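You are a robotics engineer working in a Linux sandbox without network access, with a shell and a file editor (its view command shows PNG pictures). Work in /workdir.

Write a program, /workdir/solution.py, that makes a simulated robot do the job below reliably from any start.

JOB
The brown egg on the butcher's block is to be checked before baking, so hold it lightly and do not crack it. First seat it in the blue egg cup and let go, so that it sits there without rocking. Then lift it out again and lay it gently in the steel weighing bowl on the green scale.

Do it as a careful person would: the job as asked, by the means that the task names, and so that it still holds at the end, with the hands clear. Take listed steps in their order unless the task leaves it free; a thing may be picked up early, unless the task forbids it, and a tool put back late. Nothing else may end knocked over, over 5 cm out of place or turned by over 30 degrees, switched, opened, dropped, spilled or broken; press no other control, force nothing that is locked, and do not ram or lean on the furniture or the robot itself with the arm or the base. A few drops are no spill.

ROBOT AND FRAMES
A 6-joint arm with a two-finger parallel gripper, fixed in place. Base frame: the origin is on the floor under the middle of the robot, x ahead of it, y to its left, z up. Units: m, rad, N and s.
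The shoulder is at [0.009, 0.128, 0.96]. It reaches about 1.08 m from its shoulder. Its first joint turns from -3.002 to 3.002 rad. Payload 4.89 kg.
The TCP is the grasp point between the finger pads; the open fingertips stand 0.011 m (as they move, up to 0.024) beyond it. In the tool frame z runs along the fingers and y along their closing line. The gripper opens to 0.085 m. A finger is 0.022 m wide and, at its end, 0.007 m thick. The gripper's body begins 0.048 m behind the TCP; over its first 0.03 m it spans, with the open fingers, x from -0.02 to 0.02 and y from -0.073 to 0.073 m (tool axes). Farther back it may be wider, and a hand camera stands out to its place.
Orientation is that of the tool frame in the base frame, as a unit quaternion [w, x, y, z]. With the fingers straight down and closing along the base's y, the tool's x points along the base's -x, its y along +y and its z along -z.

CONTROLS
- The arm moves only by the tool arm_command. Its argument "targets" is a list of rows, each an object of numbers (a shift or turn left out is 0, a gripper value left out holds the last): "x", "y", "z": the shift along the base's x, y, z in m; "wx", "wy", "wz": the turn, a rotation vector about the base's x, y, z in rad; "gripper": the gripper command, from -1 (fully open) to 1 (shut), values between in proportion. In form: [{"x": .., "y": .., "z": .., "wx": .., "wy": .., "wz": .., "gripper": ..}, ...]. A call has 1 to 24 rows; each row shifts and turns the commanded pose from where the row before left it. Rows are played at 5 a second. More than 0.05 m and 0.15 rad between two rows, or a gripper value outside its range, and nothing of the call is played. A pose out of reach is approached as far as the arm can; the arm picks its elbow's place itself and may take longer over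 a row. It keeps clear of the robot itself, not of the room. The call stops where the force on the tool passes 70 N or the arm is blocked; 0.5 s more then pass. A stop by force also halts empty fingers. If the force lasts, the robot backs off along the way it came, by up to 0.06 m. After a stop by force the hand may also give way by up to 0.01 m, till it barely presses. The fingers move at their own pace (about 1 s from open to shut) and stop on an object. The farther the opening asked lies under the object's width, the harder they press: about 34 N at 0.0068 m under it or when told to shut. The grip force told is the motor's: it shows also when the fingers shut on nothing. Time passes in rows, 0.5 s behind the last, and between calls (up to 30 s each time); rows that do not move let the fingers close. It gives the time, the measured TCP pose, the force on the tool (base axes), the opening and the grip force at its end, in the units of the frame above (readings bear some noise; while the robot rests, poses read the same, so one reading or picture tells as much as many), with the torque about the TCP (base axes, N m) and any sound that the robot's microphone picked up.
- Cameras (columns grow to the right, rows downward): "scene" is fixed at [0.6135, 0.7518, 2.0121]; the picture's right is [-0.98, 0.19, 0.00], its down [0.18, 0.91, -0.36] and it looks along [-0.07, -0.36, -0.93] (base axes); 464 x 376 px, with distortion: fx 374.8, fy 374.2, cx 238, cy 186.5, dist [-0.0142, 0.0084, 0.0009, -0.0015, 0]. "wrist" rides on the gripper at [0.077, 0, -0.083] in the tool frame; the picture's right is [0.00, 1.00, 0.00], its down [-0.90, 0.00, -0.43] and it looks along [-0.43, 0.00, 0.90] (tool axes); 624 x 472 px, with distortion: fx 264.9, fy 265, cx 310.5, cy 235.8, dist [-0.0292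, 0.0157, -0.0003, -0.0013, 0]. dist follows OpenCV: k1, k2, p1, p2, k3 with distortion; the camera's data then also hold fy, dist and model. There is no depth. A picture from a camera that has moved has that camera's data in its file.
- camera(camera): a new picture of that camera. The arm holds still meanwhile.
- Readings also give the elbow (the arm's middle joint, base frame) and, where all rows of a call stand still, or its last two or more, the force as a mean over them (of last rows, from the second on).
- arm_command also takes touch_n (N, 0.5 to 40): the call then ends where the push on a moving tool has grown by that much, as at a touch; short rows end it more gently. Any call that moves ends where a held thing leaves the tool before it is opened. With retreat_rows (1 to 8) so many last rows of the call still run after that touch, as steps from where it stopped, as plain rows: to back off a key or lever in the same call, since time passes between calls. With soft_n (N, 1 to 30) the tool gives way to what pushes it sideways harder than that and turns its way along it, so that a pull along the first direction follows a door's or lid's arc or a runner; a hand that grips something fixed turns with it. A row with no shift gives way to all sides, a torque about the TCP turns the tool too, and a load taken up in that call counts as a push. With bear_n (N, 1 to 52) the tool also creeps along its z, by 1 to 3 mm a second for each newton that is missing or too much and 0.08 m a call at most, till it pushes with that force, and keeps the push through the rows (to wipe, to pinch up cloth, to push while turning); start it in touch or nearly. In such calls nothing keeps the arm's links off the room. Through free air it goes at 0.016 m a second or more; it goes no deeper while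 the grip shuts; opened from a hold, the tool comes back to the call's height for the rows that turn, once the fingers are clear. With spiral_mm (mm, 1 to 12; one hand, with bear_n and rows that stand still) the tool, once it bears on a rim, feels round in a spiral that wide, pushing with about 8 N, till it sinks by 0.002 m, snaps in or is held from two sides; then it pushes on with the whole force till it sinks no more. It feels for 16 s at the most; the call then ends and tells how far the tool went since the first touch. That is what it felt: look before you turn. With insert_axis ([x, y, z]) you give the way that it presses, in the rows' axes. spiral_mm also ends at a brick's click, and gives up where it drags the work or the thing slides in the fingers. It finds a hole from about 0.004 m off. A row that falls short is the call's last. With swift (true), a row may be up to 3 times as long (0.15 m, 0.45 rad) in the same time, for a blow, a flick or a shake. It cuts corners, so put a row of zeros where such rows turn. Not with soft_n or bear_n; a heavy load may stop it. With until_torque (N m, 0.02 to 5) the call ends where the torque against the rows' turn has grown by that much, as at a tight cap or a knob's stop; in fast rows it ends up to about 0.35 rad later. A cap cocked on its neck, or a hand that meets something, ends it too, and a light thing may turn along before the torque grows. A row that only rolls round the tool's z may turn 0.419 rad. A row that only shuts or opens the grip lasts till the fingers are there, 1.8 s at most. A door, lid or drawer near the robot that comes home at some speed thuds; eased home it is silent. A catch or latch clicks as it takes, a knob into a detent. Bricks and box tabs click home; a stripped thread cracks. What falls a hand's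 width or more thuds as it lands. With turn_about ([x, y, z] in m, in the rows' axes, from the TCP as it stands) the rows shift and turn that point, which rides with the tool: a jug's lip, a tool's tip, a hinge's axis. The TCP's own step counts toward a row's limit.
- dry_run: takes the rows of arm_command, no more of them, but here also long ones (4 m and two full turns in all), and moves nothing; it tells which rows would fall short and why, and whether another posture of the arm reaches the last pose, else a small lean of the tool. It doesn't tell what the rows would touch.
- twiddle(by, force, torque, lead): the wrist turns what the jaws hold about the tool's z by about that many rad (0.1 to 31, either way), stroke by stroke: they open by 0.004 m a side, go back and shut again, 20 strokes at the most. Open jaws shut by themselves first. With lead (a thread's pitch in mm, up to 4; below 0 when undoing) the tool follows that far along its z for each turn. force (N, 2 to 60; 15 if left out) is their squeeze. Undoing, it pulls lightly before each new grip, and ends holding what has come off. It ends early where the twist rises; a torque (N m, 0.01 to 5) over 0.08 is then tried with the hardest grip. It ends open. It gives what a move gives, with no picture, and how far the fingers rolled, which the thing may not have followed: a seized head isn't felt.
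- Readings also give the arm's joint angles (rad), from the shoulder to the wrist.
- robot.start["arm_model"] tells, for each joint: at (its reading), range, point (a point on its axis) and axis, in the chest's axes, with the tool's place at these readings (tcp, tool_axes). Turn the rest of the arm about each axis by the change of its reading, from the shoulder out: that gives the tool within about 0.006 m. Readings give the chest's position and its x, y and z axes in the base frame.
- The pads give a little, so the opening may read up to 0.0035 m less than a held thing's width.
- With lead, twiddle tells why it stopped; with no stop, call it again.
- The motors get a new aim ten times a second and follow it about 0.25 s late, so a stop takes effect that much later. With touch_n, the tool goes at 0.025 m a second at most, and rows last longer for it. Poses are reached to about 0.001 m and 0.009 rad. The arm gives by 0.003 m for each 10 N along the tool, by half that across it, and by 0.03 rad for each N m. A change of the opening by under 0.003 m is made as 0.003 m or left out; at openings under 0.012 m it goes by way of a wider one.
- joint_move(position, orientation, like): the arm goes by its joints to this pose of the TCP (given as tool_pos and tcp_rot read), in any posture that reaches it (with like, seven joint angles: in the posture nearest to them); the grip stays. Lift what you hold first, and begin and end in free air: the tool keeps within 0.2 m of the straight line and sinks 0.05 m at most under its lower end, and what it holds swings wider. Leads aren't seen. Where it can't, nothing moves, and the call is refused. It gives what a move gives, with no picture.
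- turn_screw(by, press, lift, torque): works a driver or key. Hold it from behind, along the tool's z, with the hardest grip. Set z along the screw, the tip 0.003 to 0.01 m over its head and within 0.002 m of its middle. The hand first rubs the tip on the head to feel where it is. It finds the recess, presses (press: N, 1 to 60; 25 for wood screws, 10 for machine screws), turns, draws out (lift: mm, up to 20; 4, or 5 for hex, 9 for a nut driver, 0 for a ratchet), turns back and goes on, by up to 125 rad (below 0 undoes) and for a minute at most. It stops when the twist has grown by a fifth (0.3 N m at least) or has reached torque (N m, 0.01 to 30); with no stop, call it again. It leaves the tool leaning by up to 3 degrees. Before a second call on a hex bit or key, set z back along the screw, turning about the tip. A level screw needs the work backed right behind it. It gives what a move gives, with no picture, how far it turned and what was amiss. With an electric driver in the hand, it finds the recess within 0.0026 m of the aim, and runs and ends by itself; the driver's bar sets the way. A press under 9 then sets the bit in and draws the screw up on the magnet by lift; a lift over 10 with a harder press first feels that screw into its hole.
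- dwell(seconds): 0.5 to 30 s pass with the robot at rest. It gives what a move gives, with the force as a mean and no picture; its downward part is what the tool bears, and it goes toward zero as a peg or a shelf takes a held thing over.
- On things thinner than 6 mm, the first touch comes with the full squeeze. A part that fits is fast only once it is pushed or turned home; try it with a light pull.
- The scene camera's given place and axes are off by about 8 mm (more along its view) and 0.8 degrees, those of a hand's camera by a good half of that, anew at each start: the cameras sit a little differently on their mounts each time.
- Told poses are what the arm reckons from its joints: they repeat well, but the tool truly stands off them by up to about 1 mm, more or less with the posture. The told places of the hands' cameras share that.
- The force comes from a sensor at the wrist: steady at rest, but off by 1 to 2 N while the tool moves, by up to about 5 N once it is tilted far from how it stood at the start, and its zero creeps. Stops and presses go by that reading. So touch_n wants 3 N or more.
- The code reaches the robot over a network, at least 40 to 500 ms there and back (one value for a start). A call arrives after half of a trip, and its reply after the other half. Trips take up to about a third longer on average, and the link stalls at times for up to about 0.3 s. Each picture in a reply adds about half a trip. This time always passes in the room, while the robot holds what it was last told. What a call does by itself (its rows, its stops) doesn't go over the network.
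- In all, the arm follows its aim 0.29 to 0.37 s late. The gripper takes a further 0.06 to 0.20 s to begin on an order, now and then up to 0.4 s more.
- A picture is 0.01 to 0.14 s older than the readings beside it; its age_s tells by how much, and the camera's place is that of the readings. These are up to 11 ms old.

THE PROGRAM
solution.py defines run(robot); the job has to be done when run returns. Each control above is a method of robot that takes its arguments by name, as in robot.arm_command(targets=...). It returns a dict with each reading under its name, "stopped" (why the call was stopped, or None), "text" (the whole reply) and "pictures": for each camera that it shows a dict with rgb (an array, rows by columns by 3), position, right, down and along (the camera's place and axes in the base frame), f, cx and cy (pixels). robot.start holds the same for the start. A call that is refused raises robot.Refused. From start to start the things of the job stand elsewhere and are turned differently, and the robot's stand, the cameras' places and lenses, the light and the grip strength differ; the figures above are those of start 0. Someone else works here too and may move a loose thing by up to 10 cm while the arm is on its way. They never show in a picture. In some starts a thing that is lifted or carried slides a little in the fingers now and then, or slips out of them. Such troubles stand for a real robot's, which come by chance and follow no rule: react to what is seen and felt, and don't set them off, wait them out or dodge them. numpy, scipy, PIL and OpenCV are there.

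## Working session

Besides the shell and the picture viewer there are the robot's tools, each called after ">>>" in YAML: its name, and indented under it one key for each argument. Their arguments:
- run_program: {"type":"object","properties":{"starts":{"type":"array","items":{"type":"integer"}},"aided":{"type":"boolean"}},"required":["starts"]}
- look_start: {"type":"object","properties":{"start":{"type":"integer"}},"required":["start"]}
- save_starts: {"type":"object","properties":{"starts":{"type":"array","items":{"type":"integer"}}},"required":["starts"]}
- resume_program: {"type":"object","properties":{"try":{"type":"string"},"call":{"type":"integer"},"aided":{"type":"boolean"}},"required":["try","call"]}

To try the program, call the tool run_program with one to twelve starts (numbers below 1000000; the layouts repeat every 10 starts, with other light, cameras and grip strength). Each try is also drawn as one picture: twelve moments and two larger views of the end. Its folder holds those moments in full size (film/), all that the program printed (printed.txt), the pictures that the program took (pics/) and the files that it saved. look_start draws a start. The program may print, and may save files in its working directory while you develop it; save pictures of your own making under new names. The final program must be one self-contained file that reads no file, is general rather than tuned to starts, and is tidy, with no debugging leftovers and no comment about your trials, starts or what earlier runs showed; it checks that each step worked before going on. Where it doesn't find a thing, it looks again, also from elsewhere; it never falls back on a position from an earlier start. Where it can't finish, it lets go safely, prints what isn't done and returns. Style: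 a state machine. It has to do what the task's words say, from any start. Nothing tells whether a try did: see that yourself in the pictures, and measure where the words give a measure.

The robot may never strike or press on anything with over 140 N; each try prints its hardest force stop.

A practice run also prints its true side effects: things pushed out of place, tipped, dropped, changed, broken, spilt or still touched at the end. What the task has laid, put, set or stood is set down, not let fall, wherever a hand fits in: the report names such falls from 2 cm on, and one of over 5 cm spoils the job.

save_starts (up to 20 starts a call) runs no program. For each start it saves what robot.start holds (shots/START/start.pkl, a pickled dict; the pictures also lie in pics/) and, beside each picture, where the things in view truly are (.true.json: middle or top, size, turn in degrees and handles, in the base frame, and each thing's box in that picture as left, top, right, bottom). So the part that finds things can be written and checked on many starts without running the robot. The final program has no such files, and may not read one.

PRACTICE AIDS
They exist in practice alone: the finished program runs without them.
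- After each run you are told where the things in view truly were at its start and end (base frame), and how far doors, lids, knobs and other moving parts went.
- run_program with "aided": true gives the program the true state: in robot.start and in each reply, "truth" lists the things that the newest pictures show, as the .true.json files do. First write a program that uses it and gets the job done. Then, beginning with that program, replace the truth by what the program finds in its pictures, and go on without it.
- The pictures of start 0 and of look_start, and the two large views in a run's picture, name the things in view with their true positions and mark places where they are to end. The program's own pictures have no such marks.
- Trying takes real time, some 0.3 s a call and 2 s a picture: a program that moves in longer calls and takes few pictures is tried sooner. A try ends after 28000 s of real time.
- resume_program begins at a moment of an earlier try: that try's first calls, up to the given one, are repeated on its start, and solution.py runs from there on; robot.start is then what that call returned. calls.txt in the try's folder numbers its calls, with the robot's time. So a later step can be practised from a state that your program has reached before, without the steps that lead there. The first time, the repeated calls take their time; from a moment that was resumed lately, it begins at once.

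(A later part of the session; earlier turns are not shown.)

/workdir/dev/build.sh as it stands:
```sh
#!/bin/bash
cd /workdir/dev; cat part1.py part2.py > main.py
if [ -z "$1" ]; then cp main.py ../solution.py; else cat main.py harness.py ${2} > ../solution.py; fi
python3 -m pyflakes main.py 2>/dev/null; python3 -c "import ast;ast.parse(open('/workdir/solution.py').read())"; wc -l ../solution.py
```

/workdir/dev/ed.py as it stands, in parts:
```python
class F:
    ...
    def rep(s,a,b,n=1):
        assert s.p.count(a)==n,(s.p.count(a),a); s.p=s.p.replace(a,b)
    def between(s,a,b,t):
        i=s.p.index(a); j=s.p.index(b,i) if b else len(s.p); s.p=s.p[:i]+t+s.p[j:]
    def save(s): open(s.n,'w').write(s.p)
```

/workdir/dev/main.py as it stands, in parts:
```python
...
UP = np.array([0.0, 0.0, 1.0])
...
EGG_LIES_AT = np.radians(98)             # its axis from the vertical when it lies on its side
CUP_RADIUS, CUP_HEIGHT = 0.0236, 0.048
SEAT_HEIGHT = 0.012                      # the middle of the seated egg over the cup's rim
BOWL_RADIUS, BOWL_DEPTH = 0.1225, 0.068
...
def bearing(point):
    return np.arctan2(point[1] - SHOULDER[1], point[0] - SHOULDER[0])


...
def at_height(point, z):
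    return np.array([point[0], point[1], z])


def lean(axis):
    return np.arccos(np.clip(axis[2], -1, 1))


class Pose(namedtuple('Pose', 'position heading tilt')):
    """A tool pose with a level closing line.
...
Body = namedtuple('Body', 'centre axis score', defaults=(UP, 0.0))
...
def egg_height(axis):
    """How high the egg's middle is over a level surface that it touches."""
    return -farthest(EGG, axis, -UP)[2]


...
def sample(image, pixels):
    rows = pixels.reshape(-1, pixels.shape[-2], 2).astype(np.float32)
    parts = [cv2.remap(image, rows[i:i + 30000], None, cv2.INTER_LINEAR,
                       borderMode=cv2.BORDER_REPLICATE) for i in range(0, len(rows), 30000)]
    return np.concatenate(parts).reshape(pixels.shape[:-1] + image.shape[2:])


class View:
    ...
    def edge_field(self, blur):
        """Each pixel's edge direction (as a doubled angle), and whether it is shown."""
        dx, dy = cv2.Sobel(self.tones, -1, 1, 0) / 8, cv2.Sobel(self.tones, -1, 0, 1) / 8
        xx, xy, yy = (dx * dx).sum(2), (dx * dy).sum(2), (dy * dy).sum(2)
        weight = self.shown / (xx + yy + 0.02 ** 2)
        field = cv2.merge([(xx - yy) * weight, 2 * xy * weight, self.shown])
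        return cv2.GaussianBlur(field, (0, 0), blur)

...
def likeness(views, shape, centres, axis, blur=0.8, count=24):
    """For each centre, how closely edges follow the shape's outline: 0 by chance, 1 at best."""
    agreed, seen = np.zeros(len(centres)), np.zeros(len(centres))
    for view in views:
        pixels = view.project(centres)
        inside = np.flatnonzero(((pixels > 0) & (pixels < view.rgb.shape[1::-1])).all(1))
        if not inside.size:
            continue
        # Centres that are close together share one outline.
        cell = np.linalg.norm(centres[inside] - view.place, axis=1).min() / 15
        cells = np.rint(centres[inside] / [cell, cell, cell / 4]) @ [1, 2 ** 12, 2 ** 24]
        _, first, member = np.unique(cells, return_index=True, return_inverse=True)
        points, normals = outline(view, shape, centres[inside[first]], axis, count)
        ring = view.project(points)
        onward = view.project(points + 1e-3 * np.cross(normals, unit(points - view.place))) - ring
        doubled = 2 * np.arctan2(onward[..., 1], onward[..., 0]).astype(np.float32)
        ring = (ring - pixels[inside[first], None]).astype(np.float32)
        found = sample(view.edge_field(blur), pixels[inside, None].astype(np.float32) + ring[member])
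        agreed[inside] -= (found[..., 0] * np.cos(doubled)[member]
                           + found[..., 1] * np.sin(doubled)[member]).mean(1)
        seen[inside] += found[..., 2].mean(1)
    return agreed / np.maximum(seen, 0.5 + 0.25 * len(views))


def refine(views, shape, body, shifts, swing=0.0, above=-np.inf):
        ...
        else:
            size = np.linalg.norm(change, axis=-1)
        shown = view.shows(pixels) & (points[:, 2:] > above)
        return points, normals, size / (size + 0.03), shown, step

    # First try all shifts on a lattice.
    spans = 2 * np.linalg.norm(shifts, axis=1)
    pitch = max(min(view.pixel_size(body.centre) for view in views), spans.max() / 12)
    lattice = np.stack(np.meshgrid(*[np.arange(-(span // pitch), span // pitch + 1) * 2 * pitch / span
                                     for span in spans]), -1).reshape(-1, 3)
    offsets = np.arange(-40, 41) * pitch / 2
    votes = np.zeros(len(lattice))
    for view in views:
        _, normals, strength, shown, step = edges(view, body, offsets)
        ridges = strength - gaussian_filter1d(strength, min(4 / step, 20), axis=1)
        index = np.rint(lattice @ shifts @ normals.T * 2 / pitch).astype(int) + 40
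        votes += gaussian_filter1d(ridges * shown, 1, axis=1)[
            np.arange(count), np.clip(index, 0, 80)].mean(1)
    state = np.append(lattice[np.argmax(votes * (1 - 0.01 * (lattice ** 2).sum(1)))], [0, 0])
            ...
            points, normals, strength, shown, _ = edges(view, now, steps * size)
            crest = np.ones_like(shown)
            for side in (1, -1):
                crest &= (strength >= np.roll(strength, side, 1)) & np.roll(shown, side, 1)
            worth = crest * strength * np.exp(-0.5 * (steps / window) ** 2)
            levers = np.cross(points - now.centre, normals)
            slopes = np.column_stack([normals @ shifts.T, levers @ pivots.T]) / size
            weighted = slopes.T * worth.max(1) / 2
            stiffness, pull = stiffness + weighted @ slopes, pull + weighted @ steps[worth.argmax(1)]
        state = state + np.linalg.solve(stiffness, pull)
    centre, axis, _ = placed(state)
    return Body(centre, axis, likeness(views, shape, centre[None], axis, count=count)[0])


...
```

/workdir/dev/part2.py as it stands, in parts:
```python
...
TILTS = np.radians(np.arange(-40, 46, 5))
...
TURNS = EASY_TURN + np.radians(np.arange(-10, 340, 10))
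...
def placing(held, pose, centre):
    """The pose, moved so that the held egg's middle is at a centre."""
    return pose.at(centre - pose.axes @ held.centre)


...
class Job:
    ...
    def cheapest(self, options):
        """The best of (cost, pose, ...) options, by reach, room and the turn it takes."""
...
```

```bash
cd /workdir/dev; cat -n part2.py | sed -n 1,340p
```

```text
     1	
     2	
     3	def surest(bodies):
     4	    return bodies[0] if bodies and bodies[0].score > SURE else None
     5	
     6	
     7	def is_gone(view, cup, egg):
     8	    """Whether the view shows bare wood where the cup should show beside the egg."""
     9	    view.hide(egg.centre + 1.1 * (outline(view, EGG, egg.centre, egg.axis, 24)[0] - egg.centre))
    10	    red, _, blue = face_colours(view, CUP, cup).T
    11	    return len(red) > 15 and np.mean(red > 1.25 * blue + 4) > 0.85
    12	
    13	
    14	def cluttered(view, points):
    15	    """Which points the view shows before something other than wood, glare or floor; which at all."""
    16	    pixels = view.project(points)
    17	    lightness, warmth, greenness = np.moveaxis(sample(view.tones, pixels), -1, 0)
    18	    wood = (warmth > 0.5) & (np.abs(greenness) < 1.0)
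    19	    pale = (lightness > np.median(view.tones[..., 0])) & (warmth > -0.4) & (np.abs(greenness) < 0.5)
    20	    return ~(wood | pale), view.shows(pixels)
    21	
    22	
    23	# ------------------------------------------------------------------------------------- robot
    24	
    25	class Arm:
    26	    """Moves the tool in straight lines and looks after what the fingers hold."""
    27	
    28	    def __init__(self, robot):
    29	        self.robot = robot
    30	        self.reading = robot.start
    31	        self.asked_gap = FULL_GAP
    32	        self.holding = False
    33	        self.heard_break = False
    34	
    35	    @property
    36	    def axes(self):
    37	        return Rotation.from_quat(np.roll(self.reading['tcp_rot'], -1)).as_matrix()
    38	
    39	    @property
    40	    def pose(self):
    41	        x, y, z = self.axes.T
    42	        return Pose(np.array(self.reading['tool_pos']), np.arctan2(y[0], -y[1]),
    43	                    np.arctan2(x[2], -z[2]))
    44	
    45	    @property
    46	    def gap(self):
    47	        return self.reading['finger_gap']
    48	
    49	    def note(self, reading):
    50	        self.reading = reading
    51	        self.heard_break |= any(word in str(reading.get('heard')) for word in ('crash', 'crack'))
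    52	
    53	    def wait(self, seconds):
    54	        self.note(self.robot.dwell(seconds=seconds))
    55	
    56	    def set_gap(self, gap, rest=1):
    57	        self.asked_gap = gap
    58	        rows = [{'gripper': float(1 - 2 * gap / FULL_GAP)}] + [{}] * rest
    59	        self.note(self.robot.arm_command(targets=rows))
    60	
    61	    def mind_hold(self):
    62	        """Check the hold. An egg that slides shows a narrower part to the pads, so follow it in."""
    63	        if self.gap - self.asked_gap < 0.0014 or self.reading['gripper_force'] < 3:
    64	            self.set_gap(self.asked_gap - 0.003)
    65	        self.holding = self.reading['gripper_force'] > 1.5 and abs(self.gap - HOLD_GAP) < 0.009
    66	        if not self.holding:
    67	            raise Trouble('the egg is not between the fingers')
    68	
    69	    def follow(self, way, **options):
    70	        """Go through the poses; false if something stopped the arm. The hold is judged by feel."""
    71	        longest = 5 if self.holding and not options else 23
    72	        for part in np.array_split(np.arange(len(way)), -(-len(way) // longest)):
    73	            rows, position, axes = [], self.pose.position, self.axes
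    74	            for pose in (way[i] for i in part):
    75	                turn = Rotation.from_matrix(pose.axes @ axes.T).as_rotvec()
    76	                values = np.append(pose.position - position, turn).tolist()
    77	                rows.append(dict(zip(('x', 'y', 'z', 'wx', 'wy', 'wz'), values)))
    78	                position, axes = pose.position, pose.axes
    79	            self.note(self.robot.arm_command(targets=rows + [{}], **options))
    80	            stopped = self.reading['stopped'] and 'held thing' not in self.reading['stopped']
    81	            if self.holding:
    82	                self.mind_hold()
    83	            if stopped or np.linalg.norm(self.pose.position - position) > 0.01:
    84	                return False
    85	        return True
    86	
    87	    def move(self, goal, step=0.03):
    88	        if not self.follow(self.pose.way_to(goal, step)):
    89	            raise Trouble(f'the arm fell short ({self.reading["stopped"]})')
    90	
    91	    def settle(self, goal):
    92	        """Move, then take out what is left of the arm's lag."""
    93	        self.move(goal, step=0.015)
    94	        self.move(goal)
    95	
    96	    def feel_to(self, goal, step):
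    97	        """Move until the goal or a touch; true if it touched."""
    98	        return not self.follow(self.pose.way_to(goal, step), touch_n=TOUCH)
    99	
   100	    def rise(self, height):
   101	        self.move(self.pose.shifted(UP * height), step=0.012)
   102	
   103	    def travel(self, goal, height):
   104	        """Cross to the goal no lower than a height; large turns are made at the hub."""
   105	        start, end = self.pose.raised_to(height), goal.raised_to(height)
   106	        stops = [start, end, goal]
   107	        large_turn = abs(end.unwound - start.unwound) > np.radians(100)
   108	        if large_turn or not all(pose.reachable() for pose in start.way_to(end)):
   109	            stops[1:1] = [start.at(hub(height)), end.at(hub(height))]
   110	        for stop in stops:
   111	            if len(self.pose.way_to(stop, step=0.003, turn=0.02)) > 1:
   112	                self.move(stop)
   113	
   114	
   115	def hub(z, turn=0.0, radius=HUB_RADIUS):
   116	    return at_height(SHOULDER + radius * level(HUB_BEARING + turn), z)
   117	
   118	
   119	class Eye:
   120	    """The wrist camera."""
   121	
   122	    def __init__(self, robot, arm):
   123	        self.robot, self.arm = robot, arm
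   124	        self.mount = np.zeros(6)
   125	        self.recent = deque(maxlen=16)
   126	        view = View(robot.start['pictures']['wrist'])
   127	        self.place = arm.axes.T @ (view.place - arm.pose.position)
   128	        self.axes = arm.axes.T @ view.axes
   129	
   130	    def look(self):
   131	        """A new view, with the gripper's own parts blanked out."""
   132	        view = View(self.robot.camera(camera='wrist')['pictures']['wrist'], self.mount)
   133	        half = self.arm.gap / 2
   134	        tip = 0.024 - 0.013 * (self.arm.gap / FULL_GAP) ** 2.5
   135	        for box in (((-0.012, 0.012), (half - 0.0005, half + 0.009), (tip - 0.04, tip + 0.001)),
   136	                    ((-0.02, 0.02), (half - 0.008, half + 0.02), (-0.05, tip - 0.04)),
   137	                    ((-0.02, 0.02), (0.03, half + 0.035), (-0.075, -0.04)),
   138	                    ((-0.02, 0.022), (0.0, 0.04), (-0.075, -0.043))):
   139	            for side in (1, -1):
   140	                corners = np.array(list(itertools.product(*box))) * [1, side, 1]
   141	                view.hide(self.arm.pose.position + corners @ self.arm.axes.T)
   142	        self.recent.append(view)
   143	        return view
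   144	
   145	    def aimed(self, pose, point, upward=0.0):
   146	        """The pose, shifted level till the point shows at an angle over the picture's middle."""
   147	        ray = pose.axes @ self.axes @ [0, -np.sin(upward), np.cos(upward)]
   148	        camera = pose.position + pose.axes @ self.place
   149	        return pose.shifted(point - camera - ray * (point[2] - camera[2]) / ray[2])
   150	
   151	    def clutter(self, points, target):
   152	        """Which points no view shows to be free. The thing at the target does not count.
   153	
   154	        Low things are loose, so only the two newest views that show a low point are asked.
   155	        """
   156	        blocked = np.ones(points.shape[:-1], bool)
   157	        asked = np.zeros(points.shape[:-1], int)
   158	        for view in reversed(self.recent):
   159	            foreign, shown = cluttered(view, points)
   160	            miss = np.linalg.norm(np.cross(unit(points - view.place), target - view.place), axis=-1)
   161	            shown &= (miss > 0.042) & ((asked < 2) | (points[..., 2] > target[2] + 0.04))
   162	            blocked &= foreign | ~shown
   163	            asked += shown
   164	        return blocked & (asked > 0)
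   165	
   166	
   167	# ---------------------------------------------------------------------------------- planning
   168	
   169	TILTS = np.radians(np.arange(-40, 46, 5))
   170	LOW_TILTS = TILTS[TILTS > np.radians(-21)]   # the camera stays well over the block
   171	TURNS = EASY_TURN + np.radians(np.arange(-10, 340, 10))
   172	HAND_POINTS = np.array(
   173	    [[0, side * y, z] for side in (1, -1) for y, z in ((0.035, 0.018), (0.05, 0.01), (0.075, -0.05))]
   174	    + [[x, y, -0.08] for x in (-0.05, 0.08, 0.11) for y in (-0.04, 0.0, 0.04)])
   175	
   176	
   177	def usable(pose):
   178	    return pose.reachable() and pose.shifted(UP * (HOVER + 0.015)).reachable()
   179	
   180	
   181	def upright_tilt(axis):
   182	    """The tilt that stands an egg upright, given its axis in the tool frame."""
   183	    return np.arctan2(axis[0], -axis[2])
   184	
   185	
   186	def grip_point(tilt):
   187	    """Where the egg's widest part should be, in the tool frame, to meet the cup at this tilt.
   188	
   189	    It lies as deep between the pads as their lowest corners, at the cup's rim, allow.
   190	    """
   191	    from_side = PAD_HALF_WIDTH - min(0.005, 0.008 * abs(tilt))
   192	    from_tip = (SEAT_HEIGHT - EGG_WAIST - 0.001 - from_side * abs(np.sin(tilt))) / np.cos(tilt)
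   193	    return np.array([-np.sign(tilt) * (PAD_HALF_WIDTH - from_side), 0, FINGERTIP - from_tip])
   194	
   195	
   196	def gripping(egg, pose, point):
   197	    """The pose, moved so that the egg's widest part is at a point of the tool frame."""
   198	    return pose.at(egg.centre - EGG_WAIST * egg.axis - pose.axes @ point)
   199	
   200	
   201	def placing(held, pose, centre):
   202	    """The pose, moved so that the held egg's middle is at a centre."""
   203	    return pose.at(centre - pose.axes @ held.centre)
   204	
   205	
   206	# ----------------------------------------------------------------------------------- the job
   207	
   208	class Job:
   209	    """The state machine: each state does one step, checks it and returns the next state."""
   210	
   211	    MOST_VISITS = 8
   212	
   213	    def __init__(self, robot):
   214	        self.robot = robot
   215	        self.arm = Arm(robot)
   216	        self.eye = Eye(robot, self.arm)
   217	        self.table = None        # the block's height
   218	        self.tours = itertools.cycle((FIRST_LOOKS, OTHER_LOOKS))
   219	        self.overview = []       # the newest views of the whole block
   220	        self.gauge_views = []    # the views that the camera is calibrated by
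   221	        self.anchors = []        # where the camera shows the finger pads
   222	        self.cup = self.bowl = self.egg = None
   223	        self.held = None         # the egg in the tool frame
   224	        self.blocked = []        # grasps on the way to which the fingers met something
   225	        self.seatings = 0
   226	        self.seated = self.laid = False
   227	
   228	    def run(self):
   229	        visits = Counter()
   230	        state = self.survey
   231	        while state and visits[state.__name__] < self.MOST_VISITS:
   232	            visits[state.__name__] += 1
   233	            try:
   234	                state = state()
   235	            except (Trouble, self.robot.Refused, ValueError) as trouble:
   236	                print(f'{state.__name__}: {trouble}')
   237	                state = self.recover
   238	        self.finish()
   239	
   240	    # States.
   241	
   242	    def survey(self):
   243	        self.arm.set_gap(FULL_GAP, rest=0)
   244	        self.look_over_block()
   245	        self.gauge(self.overview)
   246	        self.anchors = [spot_pads(self.overview, self.arm.pose)]
   247	        return self.find_bowl
   248	
   249	    def find_bowl(self):
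   250	        scene = View(self.robot.camera(camera='scene')['pictures']['scene'])
   251	        turns = [bearing(bowl.centre) - HUB_BEARING for bowl in search_bowls(scene, self.table)[:1]]
   252	        for turn in turns + [0.4, 0.8, -0.4, -0.8]:
   253	            for _ in range(3):
   254	                place = hub(SURVEY_HEIGHT + 0.04, np.clip(turn, -1, 1), 0.58)
   255	                self.arm.travel(Pose(place, bearing(place) + EASY_TURN, np.radians(45)), place[2])
   256	                bowl = surest(search_bowls(self.eye.look(), self.table))
   257	                if not bowl:
   258	                    break
   259	                turn = bearing(bowl.centre) - HUB_BEARING
   260	                if abs(bearing(bowl.centre) - bearing(place)) < 0.15:
   261	                    self.bowl = bowl
   262	                    return self.find_cup
   263	        raise Trouble('the bowl is not to be seen')
   264	
   265	    def find_cup(self):
   266	        cup = self.find(search_cups, self.cup)
   267	        if not cup:
   268	            raise Trouble('the blue cup is not to be seen')
   269	        self.cup = cup
   270	        return self.sight_cup if self.arm.holding else self.find_egg
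   271	
   272	    def find_egg(self):
   273	        self.egg = self.find(search_eggs, self.egg)
   274	        if not self.egg:
   275	            raise Trouble('the egg is not to be seen')
   276	        return self.check_seat if self.is_cupped(self.egg) else self.pick_up
   277	
   278	    def pick_up(self):
   279	        arm, cupped = self.arm, self.is_cupped(self.egg)
   280	        stance, point, onward = self.plan_grip()
   281	        arm.set_gap(WIDE_GAP, rest=0)
   282	        for _ in range(4):
   283	            hover = gripping(self.egg, stance, point).shifted(UP * HOVER)
   284	            arm.travel(hover, hover.position[2])
   285	            if self.watch_egg(0.006) < 0.004:
   286	                break
   287	        clearance = 0.004 * UP * cupped
   288	        grasp = gripping(self.egg, stance, point)
   289	        arm.settle(grasp.shifted(UP * (HOVER - 0.01)))
   290	        if arm.feel_to(grasp.shifted(clearance), step=0.005):
   291	            self.blocked.append(grasp)
   292	            raise Trouble('the fingers met something on the way down')
   293	        self.watch_egg(0.002)
   294	        grasp = gripping(self.egg, stance, point)
   295	        arm.settle(grasp.shifted(clearance))
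   296	        arm.set_gap(NEAR_GAP)
   297	        if cupped:
   298	            on_rim = arm.feel_to(grasp.shifted(-0.004 * UP), step=0.0007)
   299	            arm.move(arm.pose.shifted(0.001 * UP) if on_rim else grasp)
   300	        arm.set_gap(HOLD_GAP, rest=2)
   301	        arm.mind_hold()
   302	        self.held = Body(arm.axes.T @ (self.egg.centre - arm.pose.position),
   303	                         arm.axes.T @ self.egg.axis)
   304	        self.overview, self.blocked = [], []
   305	        arm.rise(max(0.045, self.table + CARRY_HEIGHT - self.egg.centre[2]))
   306	        return onward
   307	
   308	    def turn_egg(self):
   309	        """Lay the egg down with its blunt end outward, so that it can be stood upright."""
   310	        self.put_down(EASY_TURN + (np.pi if self.held.axis[0] > 0 else 0))
   311	        return self.find_egg
   312	
   313	    def sight_cup(self):
   314	        """Carry the egg to just short of the cup, and measure both in one picture."""
   315	        middle = at_height(self.cup.centre, self.table + CARRY_HEIGHT)
   316	        pose = self.eye.aimed(placing(self.held, self.plan_seat(), middle), self.cup.centre, 0.18)
   317	        self.arm.travel(pose, pose.position[2])
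   318	        view = self.eye.look()
   319	        self.measure_hold(view)
   320	        cup = surest(search_cups([view], at_height(self.cup.centre, self.table), 0.14))
   321	        if not cup:
   322	            return self.find_cup
   323	        shift, self.cup = apart(cup.centre, self.cup.centre), cup
   324	        return self.seat if shift < 0.015 else self.sight_cup
   325	
   326	    def seat(self):
   327	        arm, stance = self.arm, self.arm.pose
   328	        seat = placing(self.held, stance, self.cup.centre + UP * SEAT_HEIGHT)
   329	        arm.settle(seat.shifted(UP * 0.028))
   330	        view = self.eye.look()
   331	        self.measure_hold(view, least=0.002)
   332	        if is_gone(view, self.cup, self.egg):
   333	            raise Trouble('the cup is no longer under the egg')
   334	        seat = placing(self.held, stance, self.cup.centre + UP * SEAT_HEIGHT)
   335	        arm.settle(seat.shifted(UP * 0.024))
   336	        self.lower_to(seat)
   337	        self.let_go()
   338	        self.seatings += 1
   339	        arm.rise(HOVER)
   340	        return self.check_seat
```

```bash
cd /workdir/dev; cat -n part2.py | sed -n '341,$p'
```

```text
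   341	
   342	    def check_seat(self):
   343	        """The egg has to sit in the blue cup by itself, upright and still."""
   344	        self.egg = Body(at_height(self.egg.centre, self.table + CUP_HEIGHT + SEAT_HEIGHT),
   345	                        self.egg.axis)
   346	        self.watch_egg(0.006)
   347	        for _ in range(6):
   348	            self.arm.wait(1.5)
   349	            if self.watch_egg(0.002) < 0.0008:
   350	                break
   351	        else:
   352	            raise Trouble('the egg keeps rocking')
   353	        self.cup = Body(at_height(self.egg.centre, self.table + CUP_HEIGHT))
   354	        if is_gone(self.eye.recent[-1], self.cup, self.egg):
   355	            raise Trouble('the egg is not in the blue cup')
   356	        crooked = lean(self.egg.axis) > np.radians(15)
   357	        self.seated = self.seated or not crooked or self.seatings >= 3
   358	        return self.pick_up
   359	
   360	    def lay(self):
   361	        arm = self.arm
   362	        stance = Pose(self.bowl.centre, bearing(self.bowl.centre) + EASY_TURN, LAY_TILT)
   363	        ahead = level(stance.heading)
   364	        over = placing(self.held, stance, self.bowl.centre + 0.075 * UP - 0.05 * ahead)
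   365	        if apart(arm.pose.position, self.bowl.centre) > 0.15:
   366	            outside = self.bowl.centre + 0.32 * unit(hub(self.bowl.centre[2]) - self.bowl.centre)
   367	            arm.travel(over.at(at_height(outside, over.position[2])), arm.pose.position[2])
   368	        arm.travel(over, over.position[2])
   369	        view = self.eye.look()
   370	        self.measure_hold(view)
   371	        bowl = refine([view], BOWL, self.bowl, np.diag([0.005, 0.005, 0.003]))
   372	        if bowl.score < SURE:
   373	            self.bowl = surest(search_bowls(view, self.table)) or self.bowl
   374	            raise Trouble('the bowl is not where it was')
   375	        self.bowl = bowl
   376	        # Let go, the egg rolls back onto its side; it is set down that far beyond the middle.
   377	        axis = stance.axes @ self.held.axis
   378	        roll = 0.02 * (EGG_LIES_AT - lean(axis)) * -np.sign(axis @ ahead)
   379	        rest = bowl.centre + (egg_height(axis) - BOWL_DEPTH) * UP + np.clip(roll, 0.005, 0.025) * ahead
   380	        down = placing(self.held, stance, rest)
   381	        if arm.feel_to(down.shifted(0.025 * UP), step=0.005):
   382	            raise Trouble('the hand met something over the bowl')
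   383	        self.lower_to(down)
   384	        self.let_go()
   385	        arm.move(down.shifted(0.11 * UP - 0.04 * ahead), step=0.015)
   386	        return self.check_bowl
   387	
   388	    def check_bowl(self):
   389	        """The egg has to lie still on the bowl's floor."""
   390	        floor = self.bowl.centre - BOWL_DEPTH * UP
   391	        before = None
   392	        for attempt in range(8):
   393	            self.arm.wait(1.5)
   394	            egg = surest(search_eggs([self.eye.look()], floor, 0.06))
   395	            if egg and before and apart(egg.centre, before.centre) < 0.002:
   396	                self.laid = True
   397	                return None
   398	            if not egg:
   399	                pose = Pose(self.bowl.centre + 0.08 * UP, self.arm.pose.heading, LOOK_TILT)
   400	                self.arm.move(self.eye.aimed(pose, floor, 0.2 * (attempt % 3)))
   401	            before = egg
   402	        self.egg = None
   403	        return self.find_egg
   404	
   405	    def recover(self):
   406	        """Get clear of things and take up the job at the step that is due."""
   407	        arm = self.arm
   408	        if self.table is None:
   409	            return self.survey
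   410	        if not arm.holding:
   411	            arm.set_gap(WIDE_GAP)
   412	        over_bowl = self.bowl and apart(arm.pose.position, self.bowl.centre) < 0.15
   413	        top = self.bowl.centre[2] + 0.08 if over_bowl else self.table + CARRY_HEIGHT + 0.015
   414	        arm.move(arm.pose.raised_to(top), step=0.012)
   415	        if arm.heard_break:
   416	            return None
   417	        if not self.bowl:
   418	            return self.find_bowl
   419	        if not self.cup:
   420	            return self.find_cup
   421	        if arm.holding:
   422	            return self.lay if self.seated else self.sight_cup
   423	        return self.check_bowl if over_bowl and self.seated else self.find_egg
   424	
   425	    def finish(self):
   426	        """Leave the egg safe and the hand clear, and tell what is not done."""
   427	        arm = self.arm
   428	        try:
   429	            if arm.holding:
   430	                self.put_down(EASY_TURN)
   431	            self.leave_bowl()
   432	            arm.travel(Pose(hub(SURVEY_HEIGHT), HUB_BEARING + EASY_TURN, LOOK_TILT),
   433	                       min(arm.pose.position[2] + 0.05, SURVEY_HEIGHT))
   434	        except (Trouble, self.robot.Refused) as trouble:
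   435	            print(f'finish: {trouble}')
   436	        if arm.heard_break:
   437	            print('Not done: the egg was heard to break.')
   438	        elif self.laid:
   439	            print('Done: the egg sat still in the blue cup and now lies in the weighing bowl.')
   440	        elif self.seated:
   441	            print('Not done: the egg sat in the blue cup, but was not seen to lie in the bowl.')
   442	        else:
   443	            print('Not done: the egg was neither seated in the blue cup nor laid in the bowl.')
   444	
   445	    # Looking.
   446	
   447	    def gauge(self, views):
   448	        """Calibrate the camera and the block's height anew with more views."""
   449	        self.gauge_views += views
   450	        self.eye.mount, self.table = calibrate(self.gauge_views, self.anchors)
   451	        for view in self.eye.recent:
   452	            view.remount(self.eye.mount)
   453	
   454	    def look_over_block(self):
   455	        self.overview = []
   456	        for turn, radius, heading, tilt in next(self.tours):
   457	            place = hub(SURVEY_HEIGHT, np.radians(turn), radius)
   458	            pose = Pose(place, bearing(place) + np.radians(heading), np.radians(tilt))
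   459	            self.arm.travel(pose, min(self.arm.pose.position[2] + 0.05, SURVEY_HEIGHT))
   460	            self.overview.append(self.eye.look())
   461	
   462	    def find(self, search, last_seen):
   463	        """Look for a thing where it was last seen, then all over the block, from new places."""
   464	        self.leave_bowl()
   465	        found = last_seen and self.look_closely(search, last_seen.centre, EASY_TURN)
   466	        for attempt in range(3):
   467	            if found:
   468	                break
   469	            if attempt or not self.overview:
   470	                self.look_over_block()
   471	            tried = []
   472	            for guess in search(self.overview, hub(self.table, 0, 0.7), 0.5):
   473	                fresh = all(apart(guess.centre, other) > 0.05 for other in tried)
   474	                if fresh and len(tried) < 3 and guess.score > 0.45 and not found:
   475	                    tried.append(guess.centre)
   476	                    found = self.look_closely(search, guess.centre, EASY_TURN + 0.9 * attempt)
   477	        return found
   478	
   479	    def look_closely(self, search, point, turn):
   480	        """The thing, if a close view shows it round the point. Turn is heading less bearing."""
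   481	        for _ in range(3):
   482	            over, target = (at_height(point, self.table + height) for height in (0.14, 0.03))
   483	            poses = [self.eye.aimed(Pose(over, bearing(point) + share * turn, tilt), target,
   484	                                    0.3 if self.arm.holding else 0.0)
   485	                     for share in (1, 0.5, 0.1) for tilt in np.linspace(LOOK_TILT, 0, 4)]
   486	            poses = [pose for pose, crowding in zip(poses, self.crowding(poses, point))
   487	                     if crowding < 1 and pose.reachable()]
   488	            if not poses:
   489	                return None
   490	            self.arm.travel(poses[0], over[2])
   491	            view = self.eye.look()
   492	            if len(self.gauge_views) < 7:
   493	                self.gauge([view])
   494	            found = surest(search([view], at_height(point, self.table), 0.14))
   495	            if not found or apart(found.centre, point) < 0.03:
   496	                break
   497	            point = found.centre
   498	        return found
   499	
   500	    def is_cupped(self, egg):
   501	        return egg.centre[2] > self.table + CUP_HEIGHT - 0.003
   502	
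   503	    def watch_egg(self, leeway):
   504	        """Measure the free egg anew from where the hand is; returns how far it has shifted."""
   505	        cupped = self.is_cupped(self.egg)
   506	        standing = not cupped and lean(self.egg.axis) < 0.5
   507	        height = CUP_HEIGHT + SEAT_HEIGHT if cupped else egg_height(UP if standing else self.egg.axis)
   508	        expected = Body(at_height(self.egg.centre, self.table + height),
   509	                        UP if standing else self.egg.axis)
   510	        egg = refine([self.eye.look()], EGG, expected, np.diag([leeway, leeway, 0.0003]),
   511	                     swing=0 if standing else 0.05,
   512	                     above=self.table + CUP_HEIGHT + 0.001 if cupped else -np.inf)
   513	        if egg.score < SURE - 0.1:
   514	            raise Trouble('the egg is not where it was')
   515	        shift, self.egg = apart(egg.centre, self.egg.centre), egg
   516	        return shift
   517	
   518	    def measure_hold(self, view, least=0.0):
   519	        """Measure where the egg sits between the fingers; take note if it slid by at least so much."""
   520	        axes, position = self.arm.axes, self.arm.pose.position
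   521	        self.egg = Body(position + axes @ self.held.centre, axes @ self.held.axis)
   522	        egg = refine([view], EGG, self.egg, (axes * [0.003, 0.001, 0.006]).T, swing=0.02)
   523	        if egg.score > SURE and np.linalg.norm(egg.centre - self.egg.centre) >= least:
   524	            self.egg = egg
   525	            self.held = Body(axes.T @ (egg.centre - position), axes.T @ egg.axis)
   526	
   527	    # Choosing how to hold the hand.
   528	
   529	    def crowding(self, poses, target):
   530	        """For each pose, a cost for the hand's nearness to the bowl and all but the target."""
   531	        points = np.array([pose.position + HAND_POINTS @ pose.axes.T for pose in poses])
   532	        spine = np.array([pose.position - np.outer([0, 0.08, 0.16, 0.24, 0.3], pose.axes[:, 2])
   533	                          for pose in poses])
   534	        room = apart(spine, self.bowl.centre).min(1) - BOWL_RADIUS
   535	        clutter = self.eye.clutter(points, at_height(target, self.table + 0.035))
   536	        return 3 * clutter.mean(1) + 200 * np.maximum(0.085 - room, 0)
   537	
   538	    def cheapest(self, options):
   539	        """The best of (cost, pose, ...) options, by reach, room and the turn it takes."""
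   540	        options = [option for option in options if usable(option[1])]
   541	        if not options:
   542	            raise Trouble('the place is out of reach')
   543	        costs = self.crowding([option[1] for option in options], options[0][1].position)
   544	        for i, (cost, pose, *_) in enumerate(options):
   545	            costs[i] += cost + 0.12 * abs(pose.unwound - bearing(pose.position) - EASY_TURN)
   546	            costs[i] += sum(np.cos(pose.heading - other.heading) ** 8 for other in self.blocked
   547	                            if apart(pose.position, other.position) < 0.03)
   548	        return options[costs.argmin()][1:]
   549	
   550	    def plan_grip(self):
   551	        """The stance for taking the egg, its place between the pads, and the state to follow."""
   552	        egg, cupped = self.egg, self.is_cupped(self.egg)
   553	        if lean(egg.axis) > np.radians(15 if cupped else 30):
   554	            along = np.arctan2(egg.axis[1], egg.axis[0])
   555	            headings = along + np.radians([0, 180, 10, -10, 170, 190, 20, -20, 160, 200])
   556	        else:
   557	            headings, egg = bearing(egg.centre) + TURNS, Body(egg.centre)
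   558	        seat = self.cup.centre + UP * (SEAT_HEIGHT + 0.012)
   559	        seat_tilts = np.array([tilt for tilt in TILTS if any(
   560	            usable(Pose(seat, bearing(seat) + turn, tilt)) for turn in TURNS)] or [0.0])
   561	        options = []
   562	        for heading, tilt in itertools.product(headings, LOW_TILTS):
   563	            stance = Pose(egg.centre, heading, tilt)
   564	            axis = stance.axes.T @ egg.axis
   565	            seat_tilt = seat_tilts[np.abs(seat_tilts - upright_tilt(axis)).argmin()]
   566	            crooked = np.hypot(seat_tilt - upright_tilt(axis), 3 * axis[1])
   567	            if self.seated:
   568	                cost, point, onward = abs(tilt), grip_point(tilt), self.lay
   569	            elif cupped or crooked < np.radians(25):
   570	                cost, onward = abs(seat_tilt) + 4 * crooked, self.sight_cup
   571	                point = grip_point(tilt if cupped else seat_tilt)
   572	            else:
   573	                cost, point, onward = 5 + abs(tilt), np.array([0, 0, 0.01]), self.turn_egg
   574	            options.append((cost + 4 * abs(axis[1]), gripping(egg, stance, point), point, onward))
   575	        return self.cheapest(options)
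   576	
   577	    def plan_seat(self):
   578	        seat, wanted = self.cup.centre + UP * SEAT_HEIGHT, upright_tilt(self.held.axis)
   579	        return self.cheapest(
   580	            (4 * abs(tilt - wanted), placing(self.held, Pose(seat, bearing(seat) + turn, tilt), seat))
   581	            for turn, tilt in itertools.product(TURNS, TILTS))[0]
   582	
   583	    # Setting down.
   584	
   585	    def lower_to(self, pose):
   586	        """Lower the egg until it is borne, which has to be about at the pose."""
   587	        arm = self.arm
   588	        arm.feel_to(pose.shifted(0.006 * UP), step=0.004)
   589	        for _ in range(3):
   590	            if not arm.feel_to(pose.shifted(-0.012 * UP), step=0.001):
   591	                raise Trouble('nothing bore the egg')
   592	            if arm.pose.position[2] < pose.position[2] + 0.006:
   593	                self.egg = Body(arm.pose.position + arm.axes @ self.held.centre,
   594	                                arm.axes @ self.held.axis)
   595	                return
   596	            arm.move(arm.pose.shifted(0.002 * UP))
   597	        raise Trouble('the egg met something too early')
   598	
   599	    def let_go(self):
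   600	        self.arm.holding = False
   601	        self.arm.set_gap(0.047, rest=4)
   602	        self.arm.set_gap(WIDE_GAP)
   603	
   604	    def put_down(self, turn):
   605	        """Lay the egg on a clear part of the block, at a heading less its bearing."""
   606	        arm, middle = self.arm, hub(self.table, 0, 0.68)
   607	        spots = patch(middle, 0.14, 0.02)
   608	        clutter = self.eye.clutter(spots[:, None] + patch(0, 0.09, 0.015), self.cup.centre)
   609	        spot = spots[np.argmin(clutter.mean(1) + 0.2 * apart(spots, middle)
   610	                               + (apart(spots, self.cup.centre) < 0.12))]
   611	        stances = [Pose(spot, bearing(spot) + turn, tilt) for tilt in LOW_TILTS]
   612	        axes = [stance.axes @ self.held.axis for stance in stances]
   613	        down, = self.cheapest(
   614	            (abs(lean(axis) - EGG_LIES_AT), placing(self.held, stance, spot + UP * egg_height(axis)))
   615	            for stance, axis in zip(stances, axes))
   616	        rest = down.position + down.axes @ self.held.centre
   617	        self.leave_bowl()
   618	        arm.travel(down.shifted(0.03 * UP), down.position[2] + HOVER + 0.015)
   619	        self.measure_hold(self.eye.look())
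   620	        self.lower_to(placing(self.held, down, rest))
   621	        self.let_go()
   622	        arm.rise(HOVER + 0.015)
   623	
   624	    def leave_bowl(self):
   625	        """If the hand is at the bowl, bring it back over the block without sinking."""
   626	        pose = self.arm.pose
   627	        if self.bowl and apart(pose.position, self.bowl.centre) < BOWL_RADIUS + 0.15:
   628	            height = self.bowl.centre[2] + 0.08
   629	            self.arm.travel(pose.at(hub(height)), height)
   630	
   631	
   632	def run(robot):
   633	    Job(robot).run()
```

```bash
cd /workdir/dev; cat ed.py; cat harness.py; cat summ.py
```

```text
class F:
    def __init__(s,n): s.n=n; s.p=open(n).read()
    def rep(s,a,b,n=1):
        assert s.p.count(a)==n,(s.p.count(a),a); s.p=s.p.replace(a,b)
    def between(s,a,b,t):
        i=s.p.index(a); j=s.p.index(b,i) if b else len(s.p); s.p=s.p[:i]+t+s.p[j:]
    def save(s): open(s.n,'w').write(s.p)


# ---- development harness (not part of the final program)
import sys, pickle, time as _time
_LOG=[]; _S={}
_KNOWN={'stopped','text','time','tool_pos','tcp_rot','wrist_force','mean force','moment','finger_gap','gripper_force','joint angles','elbow',"joints allow a turn about the tool's z of",'chest position','chest axes','truth','pictures'}
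class _Proxy:
    def __init__(s,r): s._r=r; s.start=r.start; s.Refused=r.Refused; _LOG.append(('start',{},r.start)); s._note(r.start)
    def _note(s,rep):
        for t in rep.get('truth') or []:
            if t['name']=='egg': _S['egg']=np.array(t['centre']); _S['tilt']=t['tilt']
            if t['name']=='scale bowl': _S['bowl']=np.array(t['top'])+[0,0,.068]
            if t['name']=='egg cup' and t['yaw']!=90.0: _S['cup']=np.array(t['centre'])+[0,0,.024]
        if 'tool_pos' in rep: _S['rep']=rep
    def __getattr__(s,n):
        f=getattr(s._r,n)
        def g(**k):
            rep=f(**k); s._note(rep)
            _LOG.append((n,k,rep if n=='camera' else {a:b for a,b in rep.items() if a!='pictures'}))
            if n!='camera':
                w,x,y,z=rep['tcp_rot']; A=Rotation.from_quat([x,y,z,w]).as_matrix()
                gp=[r['gripper'] for r in k.get('targets',[]) if 'gripper' in r]
                print('   %d'%(len(_LOG)-1),n[:3],len(k.get('targets',[])),'T' if 'touch_n' in k else '','W%.1f'%((1-gp[0])*42.5) if gp else '','t',rep['time'],rep['tool_pos'],'h%.0f t%.0f'%(np.degrees(np.arctan2(A[0,1],-A[1,1])),np.degrees(np.arctan2(A[2,0],-A[2,2]))),'F',rep['wrist_force'],rep['finger_gap'],rep['gripper_force'],
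                      'in',(A.T@(_S['egg']-rep['tool_pos'])*1000).round() if 'egg' in _S else '',_S.get('tilt'),(rep['stopped'] or '')[:60],*[f'{a}={b}' for a,b in rep.items() if a not in _KNOWN and not a.startswith('stopped')])
            else: print('   %d'%(len(_LOG)-1),'pic',k['camera'])
            return rep
        return g
def _mm(b,k):
    if b is None: return 'None'
    return '%s[%s sc%.2f lean%.0f]'%(k,((b.centre-_S[k])*1000).round(1) if k in _S else b.centre.round(4),b.score,np.degrees(lean(b.axis)))
def _wrap(name):
    f=getattr(Job,name)
    def g(self,*a,**k):
        if name in _STATES: print('==',name)
        try: return f(self,*a,**k)
        finally: print(' >',name,'table',self.table and round(self.table,4),_mm(self.egg,'egg'),_mm(self.cup,'cup'),_mm(self.bowl,'bowl') if name in('find_bowl','lay') else '','held',self.held and (self.held.centre*1000).round(1),'true egg',_S.get('egg'),_S.get('tilt'))
    g.__name__=name; setattr(Job,name,g)
_STATES='survey find_bowl find_cup find_egg pick_up turn_egg sight_cup seat check_seat lay check_bowl recover finish'.split()
for _n in _STATES+['watch_egg','measure_hold']: _wrap(_n)
def run(robot):
    out=sys.stdout; sys.stdout=open('out.txt','w',buffering=1); np.set_printoptions(suppress=True)
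    _LOG.clear(); _S.clear()
    try:
        job=Job(_Proxy(robot))
        if '_prelude' in globals(): _prelude(job)
        job.run()
        if 'egg' in _S: print('OFFSET',((_S['egg']-_S['bowl'])*1000).round())
    except Exception:
        import traceback; traceback.print_exc(file=sys.stdout); traceback.print_exc(file=out)
    finally: pickle.dump(_LOG,open('log2.pkl','wb')); sys.stdout=out
import sys,glob,re,pickle,numpy as np
for d in [d for p in sys.argv[1:] for d in sorted(glob.glob(f'/workdir/runs/{p}*'))]:
    try: t=open(d+'/out.txt').read().split('\n')
    except Exception: print(d,'no out'); continue
    print('#',d.split('/')[-1],' '.join(l[3:] for l in t if l.startswith('==') and l[3:] not in('survey','find_bowl','finish')),'|',*[l for l in t if l and l[0] not in ' ='])
    hold=None
    for l in t:
        m=re.match(r'\s+(\d+) arm \d+ (T?) +(W[\d.]+)? ?t [\d.]+ \[.*?\] (h\S+ t\S+) F \[.*?\] (\S+) (\S+) in \[(.*?)\] (\S+)(.*)',l)
        if not m: continue
        n,T,W,ht,gap,f,inn,tilt,rest=m.groups(); inn=','.join(str(int(float(x))) for x in inn.split())
        if '=' in rest and 'stopped' not in rest: print('   !',n,rest)
        if W and float(W[1:])<41:
            if hold: print('   tighten',n,W,gap,f,inn)
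            else: hold=f'   grip {n} {ht} {gap} {f}N ({inn})'
        elif hold and W: print(hold,'->',last,'tilt',tilt); hold=None
        last=f'{n} {ht} {gap} {f}N ({inn})'
    if hold: print(hold,'...')
```

```bash
cd /workdir/dev; cat > /tmp/e1.py <<'EOF'
import sys; sys.path.insert(0,'/workdir/dev')
from ed import F
f=F('part1.py')
f.rep("""        found = sample(view.edge_field(blur), pixels[inside, None].astype(np.float32) + ring[member])
""","""        rings = pixels[inside, None].astype(np.float32) + ring[member]
        found = sample(view.edge_field(blur), rings)
""")
f.rep("""    lattice = np.stack(np.meshgrid(*[np.arange(-(span // pitch), span // pitch + 1) * 2 * pitch / span
                                     for span in spans]), -1).reshape(-1, 3)
""","""    ticks = [np.arange(-(span // pitch), span // pitch + 1) * 2 * pitch / span for span in spans]
    lattice = np.stack(np.meshgrid(*ticks), -1).reshape(-1, 3)
""")
f.rep("""            stiffness, pull = stiffness + weighted @ slopes, pull + weighted @ steps[worth.argmax(1)]
""","""            stiffness += weighted @ slopes
            pull += weighted @ steps[worth.argmax(1)]
""")
f.save()
f=F('part2.py')
f.rep('''    """Which points the view shows before something other than wood, glare or floor; which at all."""''',
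'''    """Which points show before something other than wood, glare or floor; which show at all."""''')
f.rep("""HAND_POINTS = np.array(
    [[0, side * y, z] for side in (1, -1) for y, z in ((0.035, 0.018), (0.05, 0.01), (0.075, -0.05))]
    + [[x, y, -0.08] for x in (-0.05, 0.08, 0.11) for y in (-0.04, 0.0, 0.04)])
""","""HAND_POINTS = np.array(   # the fingers, the knuckles and the camera, in the tool frame
    [[0, s * y, z] for s in (1, -1) for y, z in ((0.035, 0.018), (0.05, 0.01), (0.075, -0.05))]
    + [[x, y, -0.08] for x in (-0.05, 0.08, 0.11) for y in (-0.04, 0.0, 0.04)])
""")
f.rep("""        roll = 0.02 * (EGG_LIES_AT - lean(axis)) * -np.sign(axis @ ahead)
        rest = bowl.centre + (egg_height(axis) - BOWL_DEPTH) * UP + np.clip(roll, 0.005, 0.025) * ahead
""","""        roll = np.clip(0.02 * (EGG_LIES_AT - lean(axis)) * -np.sign(axis @ ahead), 0.005, 0.025)
        rest = bowl.centre + (egg_height(axis) - BOWL_DEPTH) * UP + roll * ahead
""")
f.rep("""        height = CUP_HEIGHT + SEAT_HEIGHT if cupped else egg_height(UP if standing else self.egg.axis)
        expected = Body(at_height(self.egg.centre, self.table + height),
                        UP if standing else self.egg.axis)
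""","""        axis = UP if standing else self.egg.axis
        height = CUP_HEIGHT + SEAT_HEIGHT if cupped else egg_height(axis)
        expected = Body(at_height(self.egg.centre, self.table + height), axis)
""")
f.rep('''"""Measure where the egg sits between the fingers; take note if it slid by at least so much."""''',
'''"""Measure where the egg sits between the fingers; take note if it slid at least so far."""''')
f.rep("""        return self.cheapest(
            (4 * abs(tilt - wanted), placing(self.held, Pose(seat, bearing(seat) + turn, tilt), seat))
            for turn, tilt in itertools.product(TURNS, TILTS))[0]
""","""        stances = [Pose(seat, bearing(seat) + turn, tilt) for turn in TURNS for tilt in TILTS]
        return self.cheapest((4 * abs(stance.tilt - wanted), placing(self.held, stance, seat))
                             for stance in stances)[0]
""")
f.rep("""        down, = self.cheapest(
            (abs(lean(axis) - EGG_LIES_AT), placing(self.held, stance, spot + UP * egg_height(axis)))
            for stance, axis in zip(stances, axes))
""","""        down, = self.cheapest((abs(lean(axis) - EGG_LIES_AT),
                               placing(self.held, stance, spot + UP * egg_height(axis)))
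                              for stance, axis in zip(stances, axes))
""")
f.between("        for box in (((-0.012, 0.012)","            for side in (1, -1):\n                corners","""        pad = (-0.012, 0.012), (half - 0.0005, half + 0.009), (tip - 0.04, tip + 0.001)
        finger = (-0.02, 0.02), (half - 0.008, half + 0.02), (-0.05, tip - 0.04)
        knuckle = (-0.02, 0.02), (0.03, half + 0.035), (-0.075, -0.04)
        palm = (-0.02, 0.022), (0.0, 0.04), (-0.075, -0.043)
        for box in (pad, finger, knuckle, palm):
""")
f.save()
EOF
python3 /tmp/e1.py; ./build.sh h; awk 'length>100{print FILENAME": "FNR}' main.py; timeout 500 python3 mock.py 10 2>&1 | tail -15
```

```text
1161 ../solution.py
none bad 0 [] calls 62 69 {}
egg moved bad 0 [] calls 65 71 {'pick_up: the egg is not where it was': (3, 2)}
cup moved bad 0 [] calls 65 72 {'seat: nothing bore the egg': (2, 2)}
both moved bad 0 [] calls 67 74 {'check_seat: the egg is not where it was': (10, 0)}
lying bad 0 [] calls 86 125 {'turn_egg': (6, 0), 'crooked': (1, 9)}
slip1 bad 0 [] calls 93 111 {'pick_up: the egg is not between the fingers': (10, 0), 'turn_egg': (4, 0)}
slip2 bad 0 [] calls 83 88 {'pick_up: the egg is not between the fingers': (10, 0)}
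```

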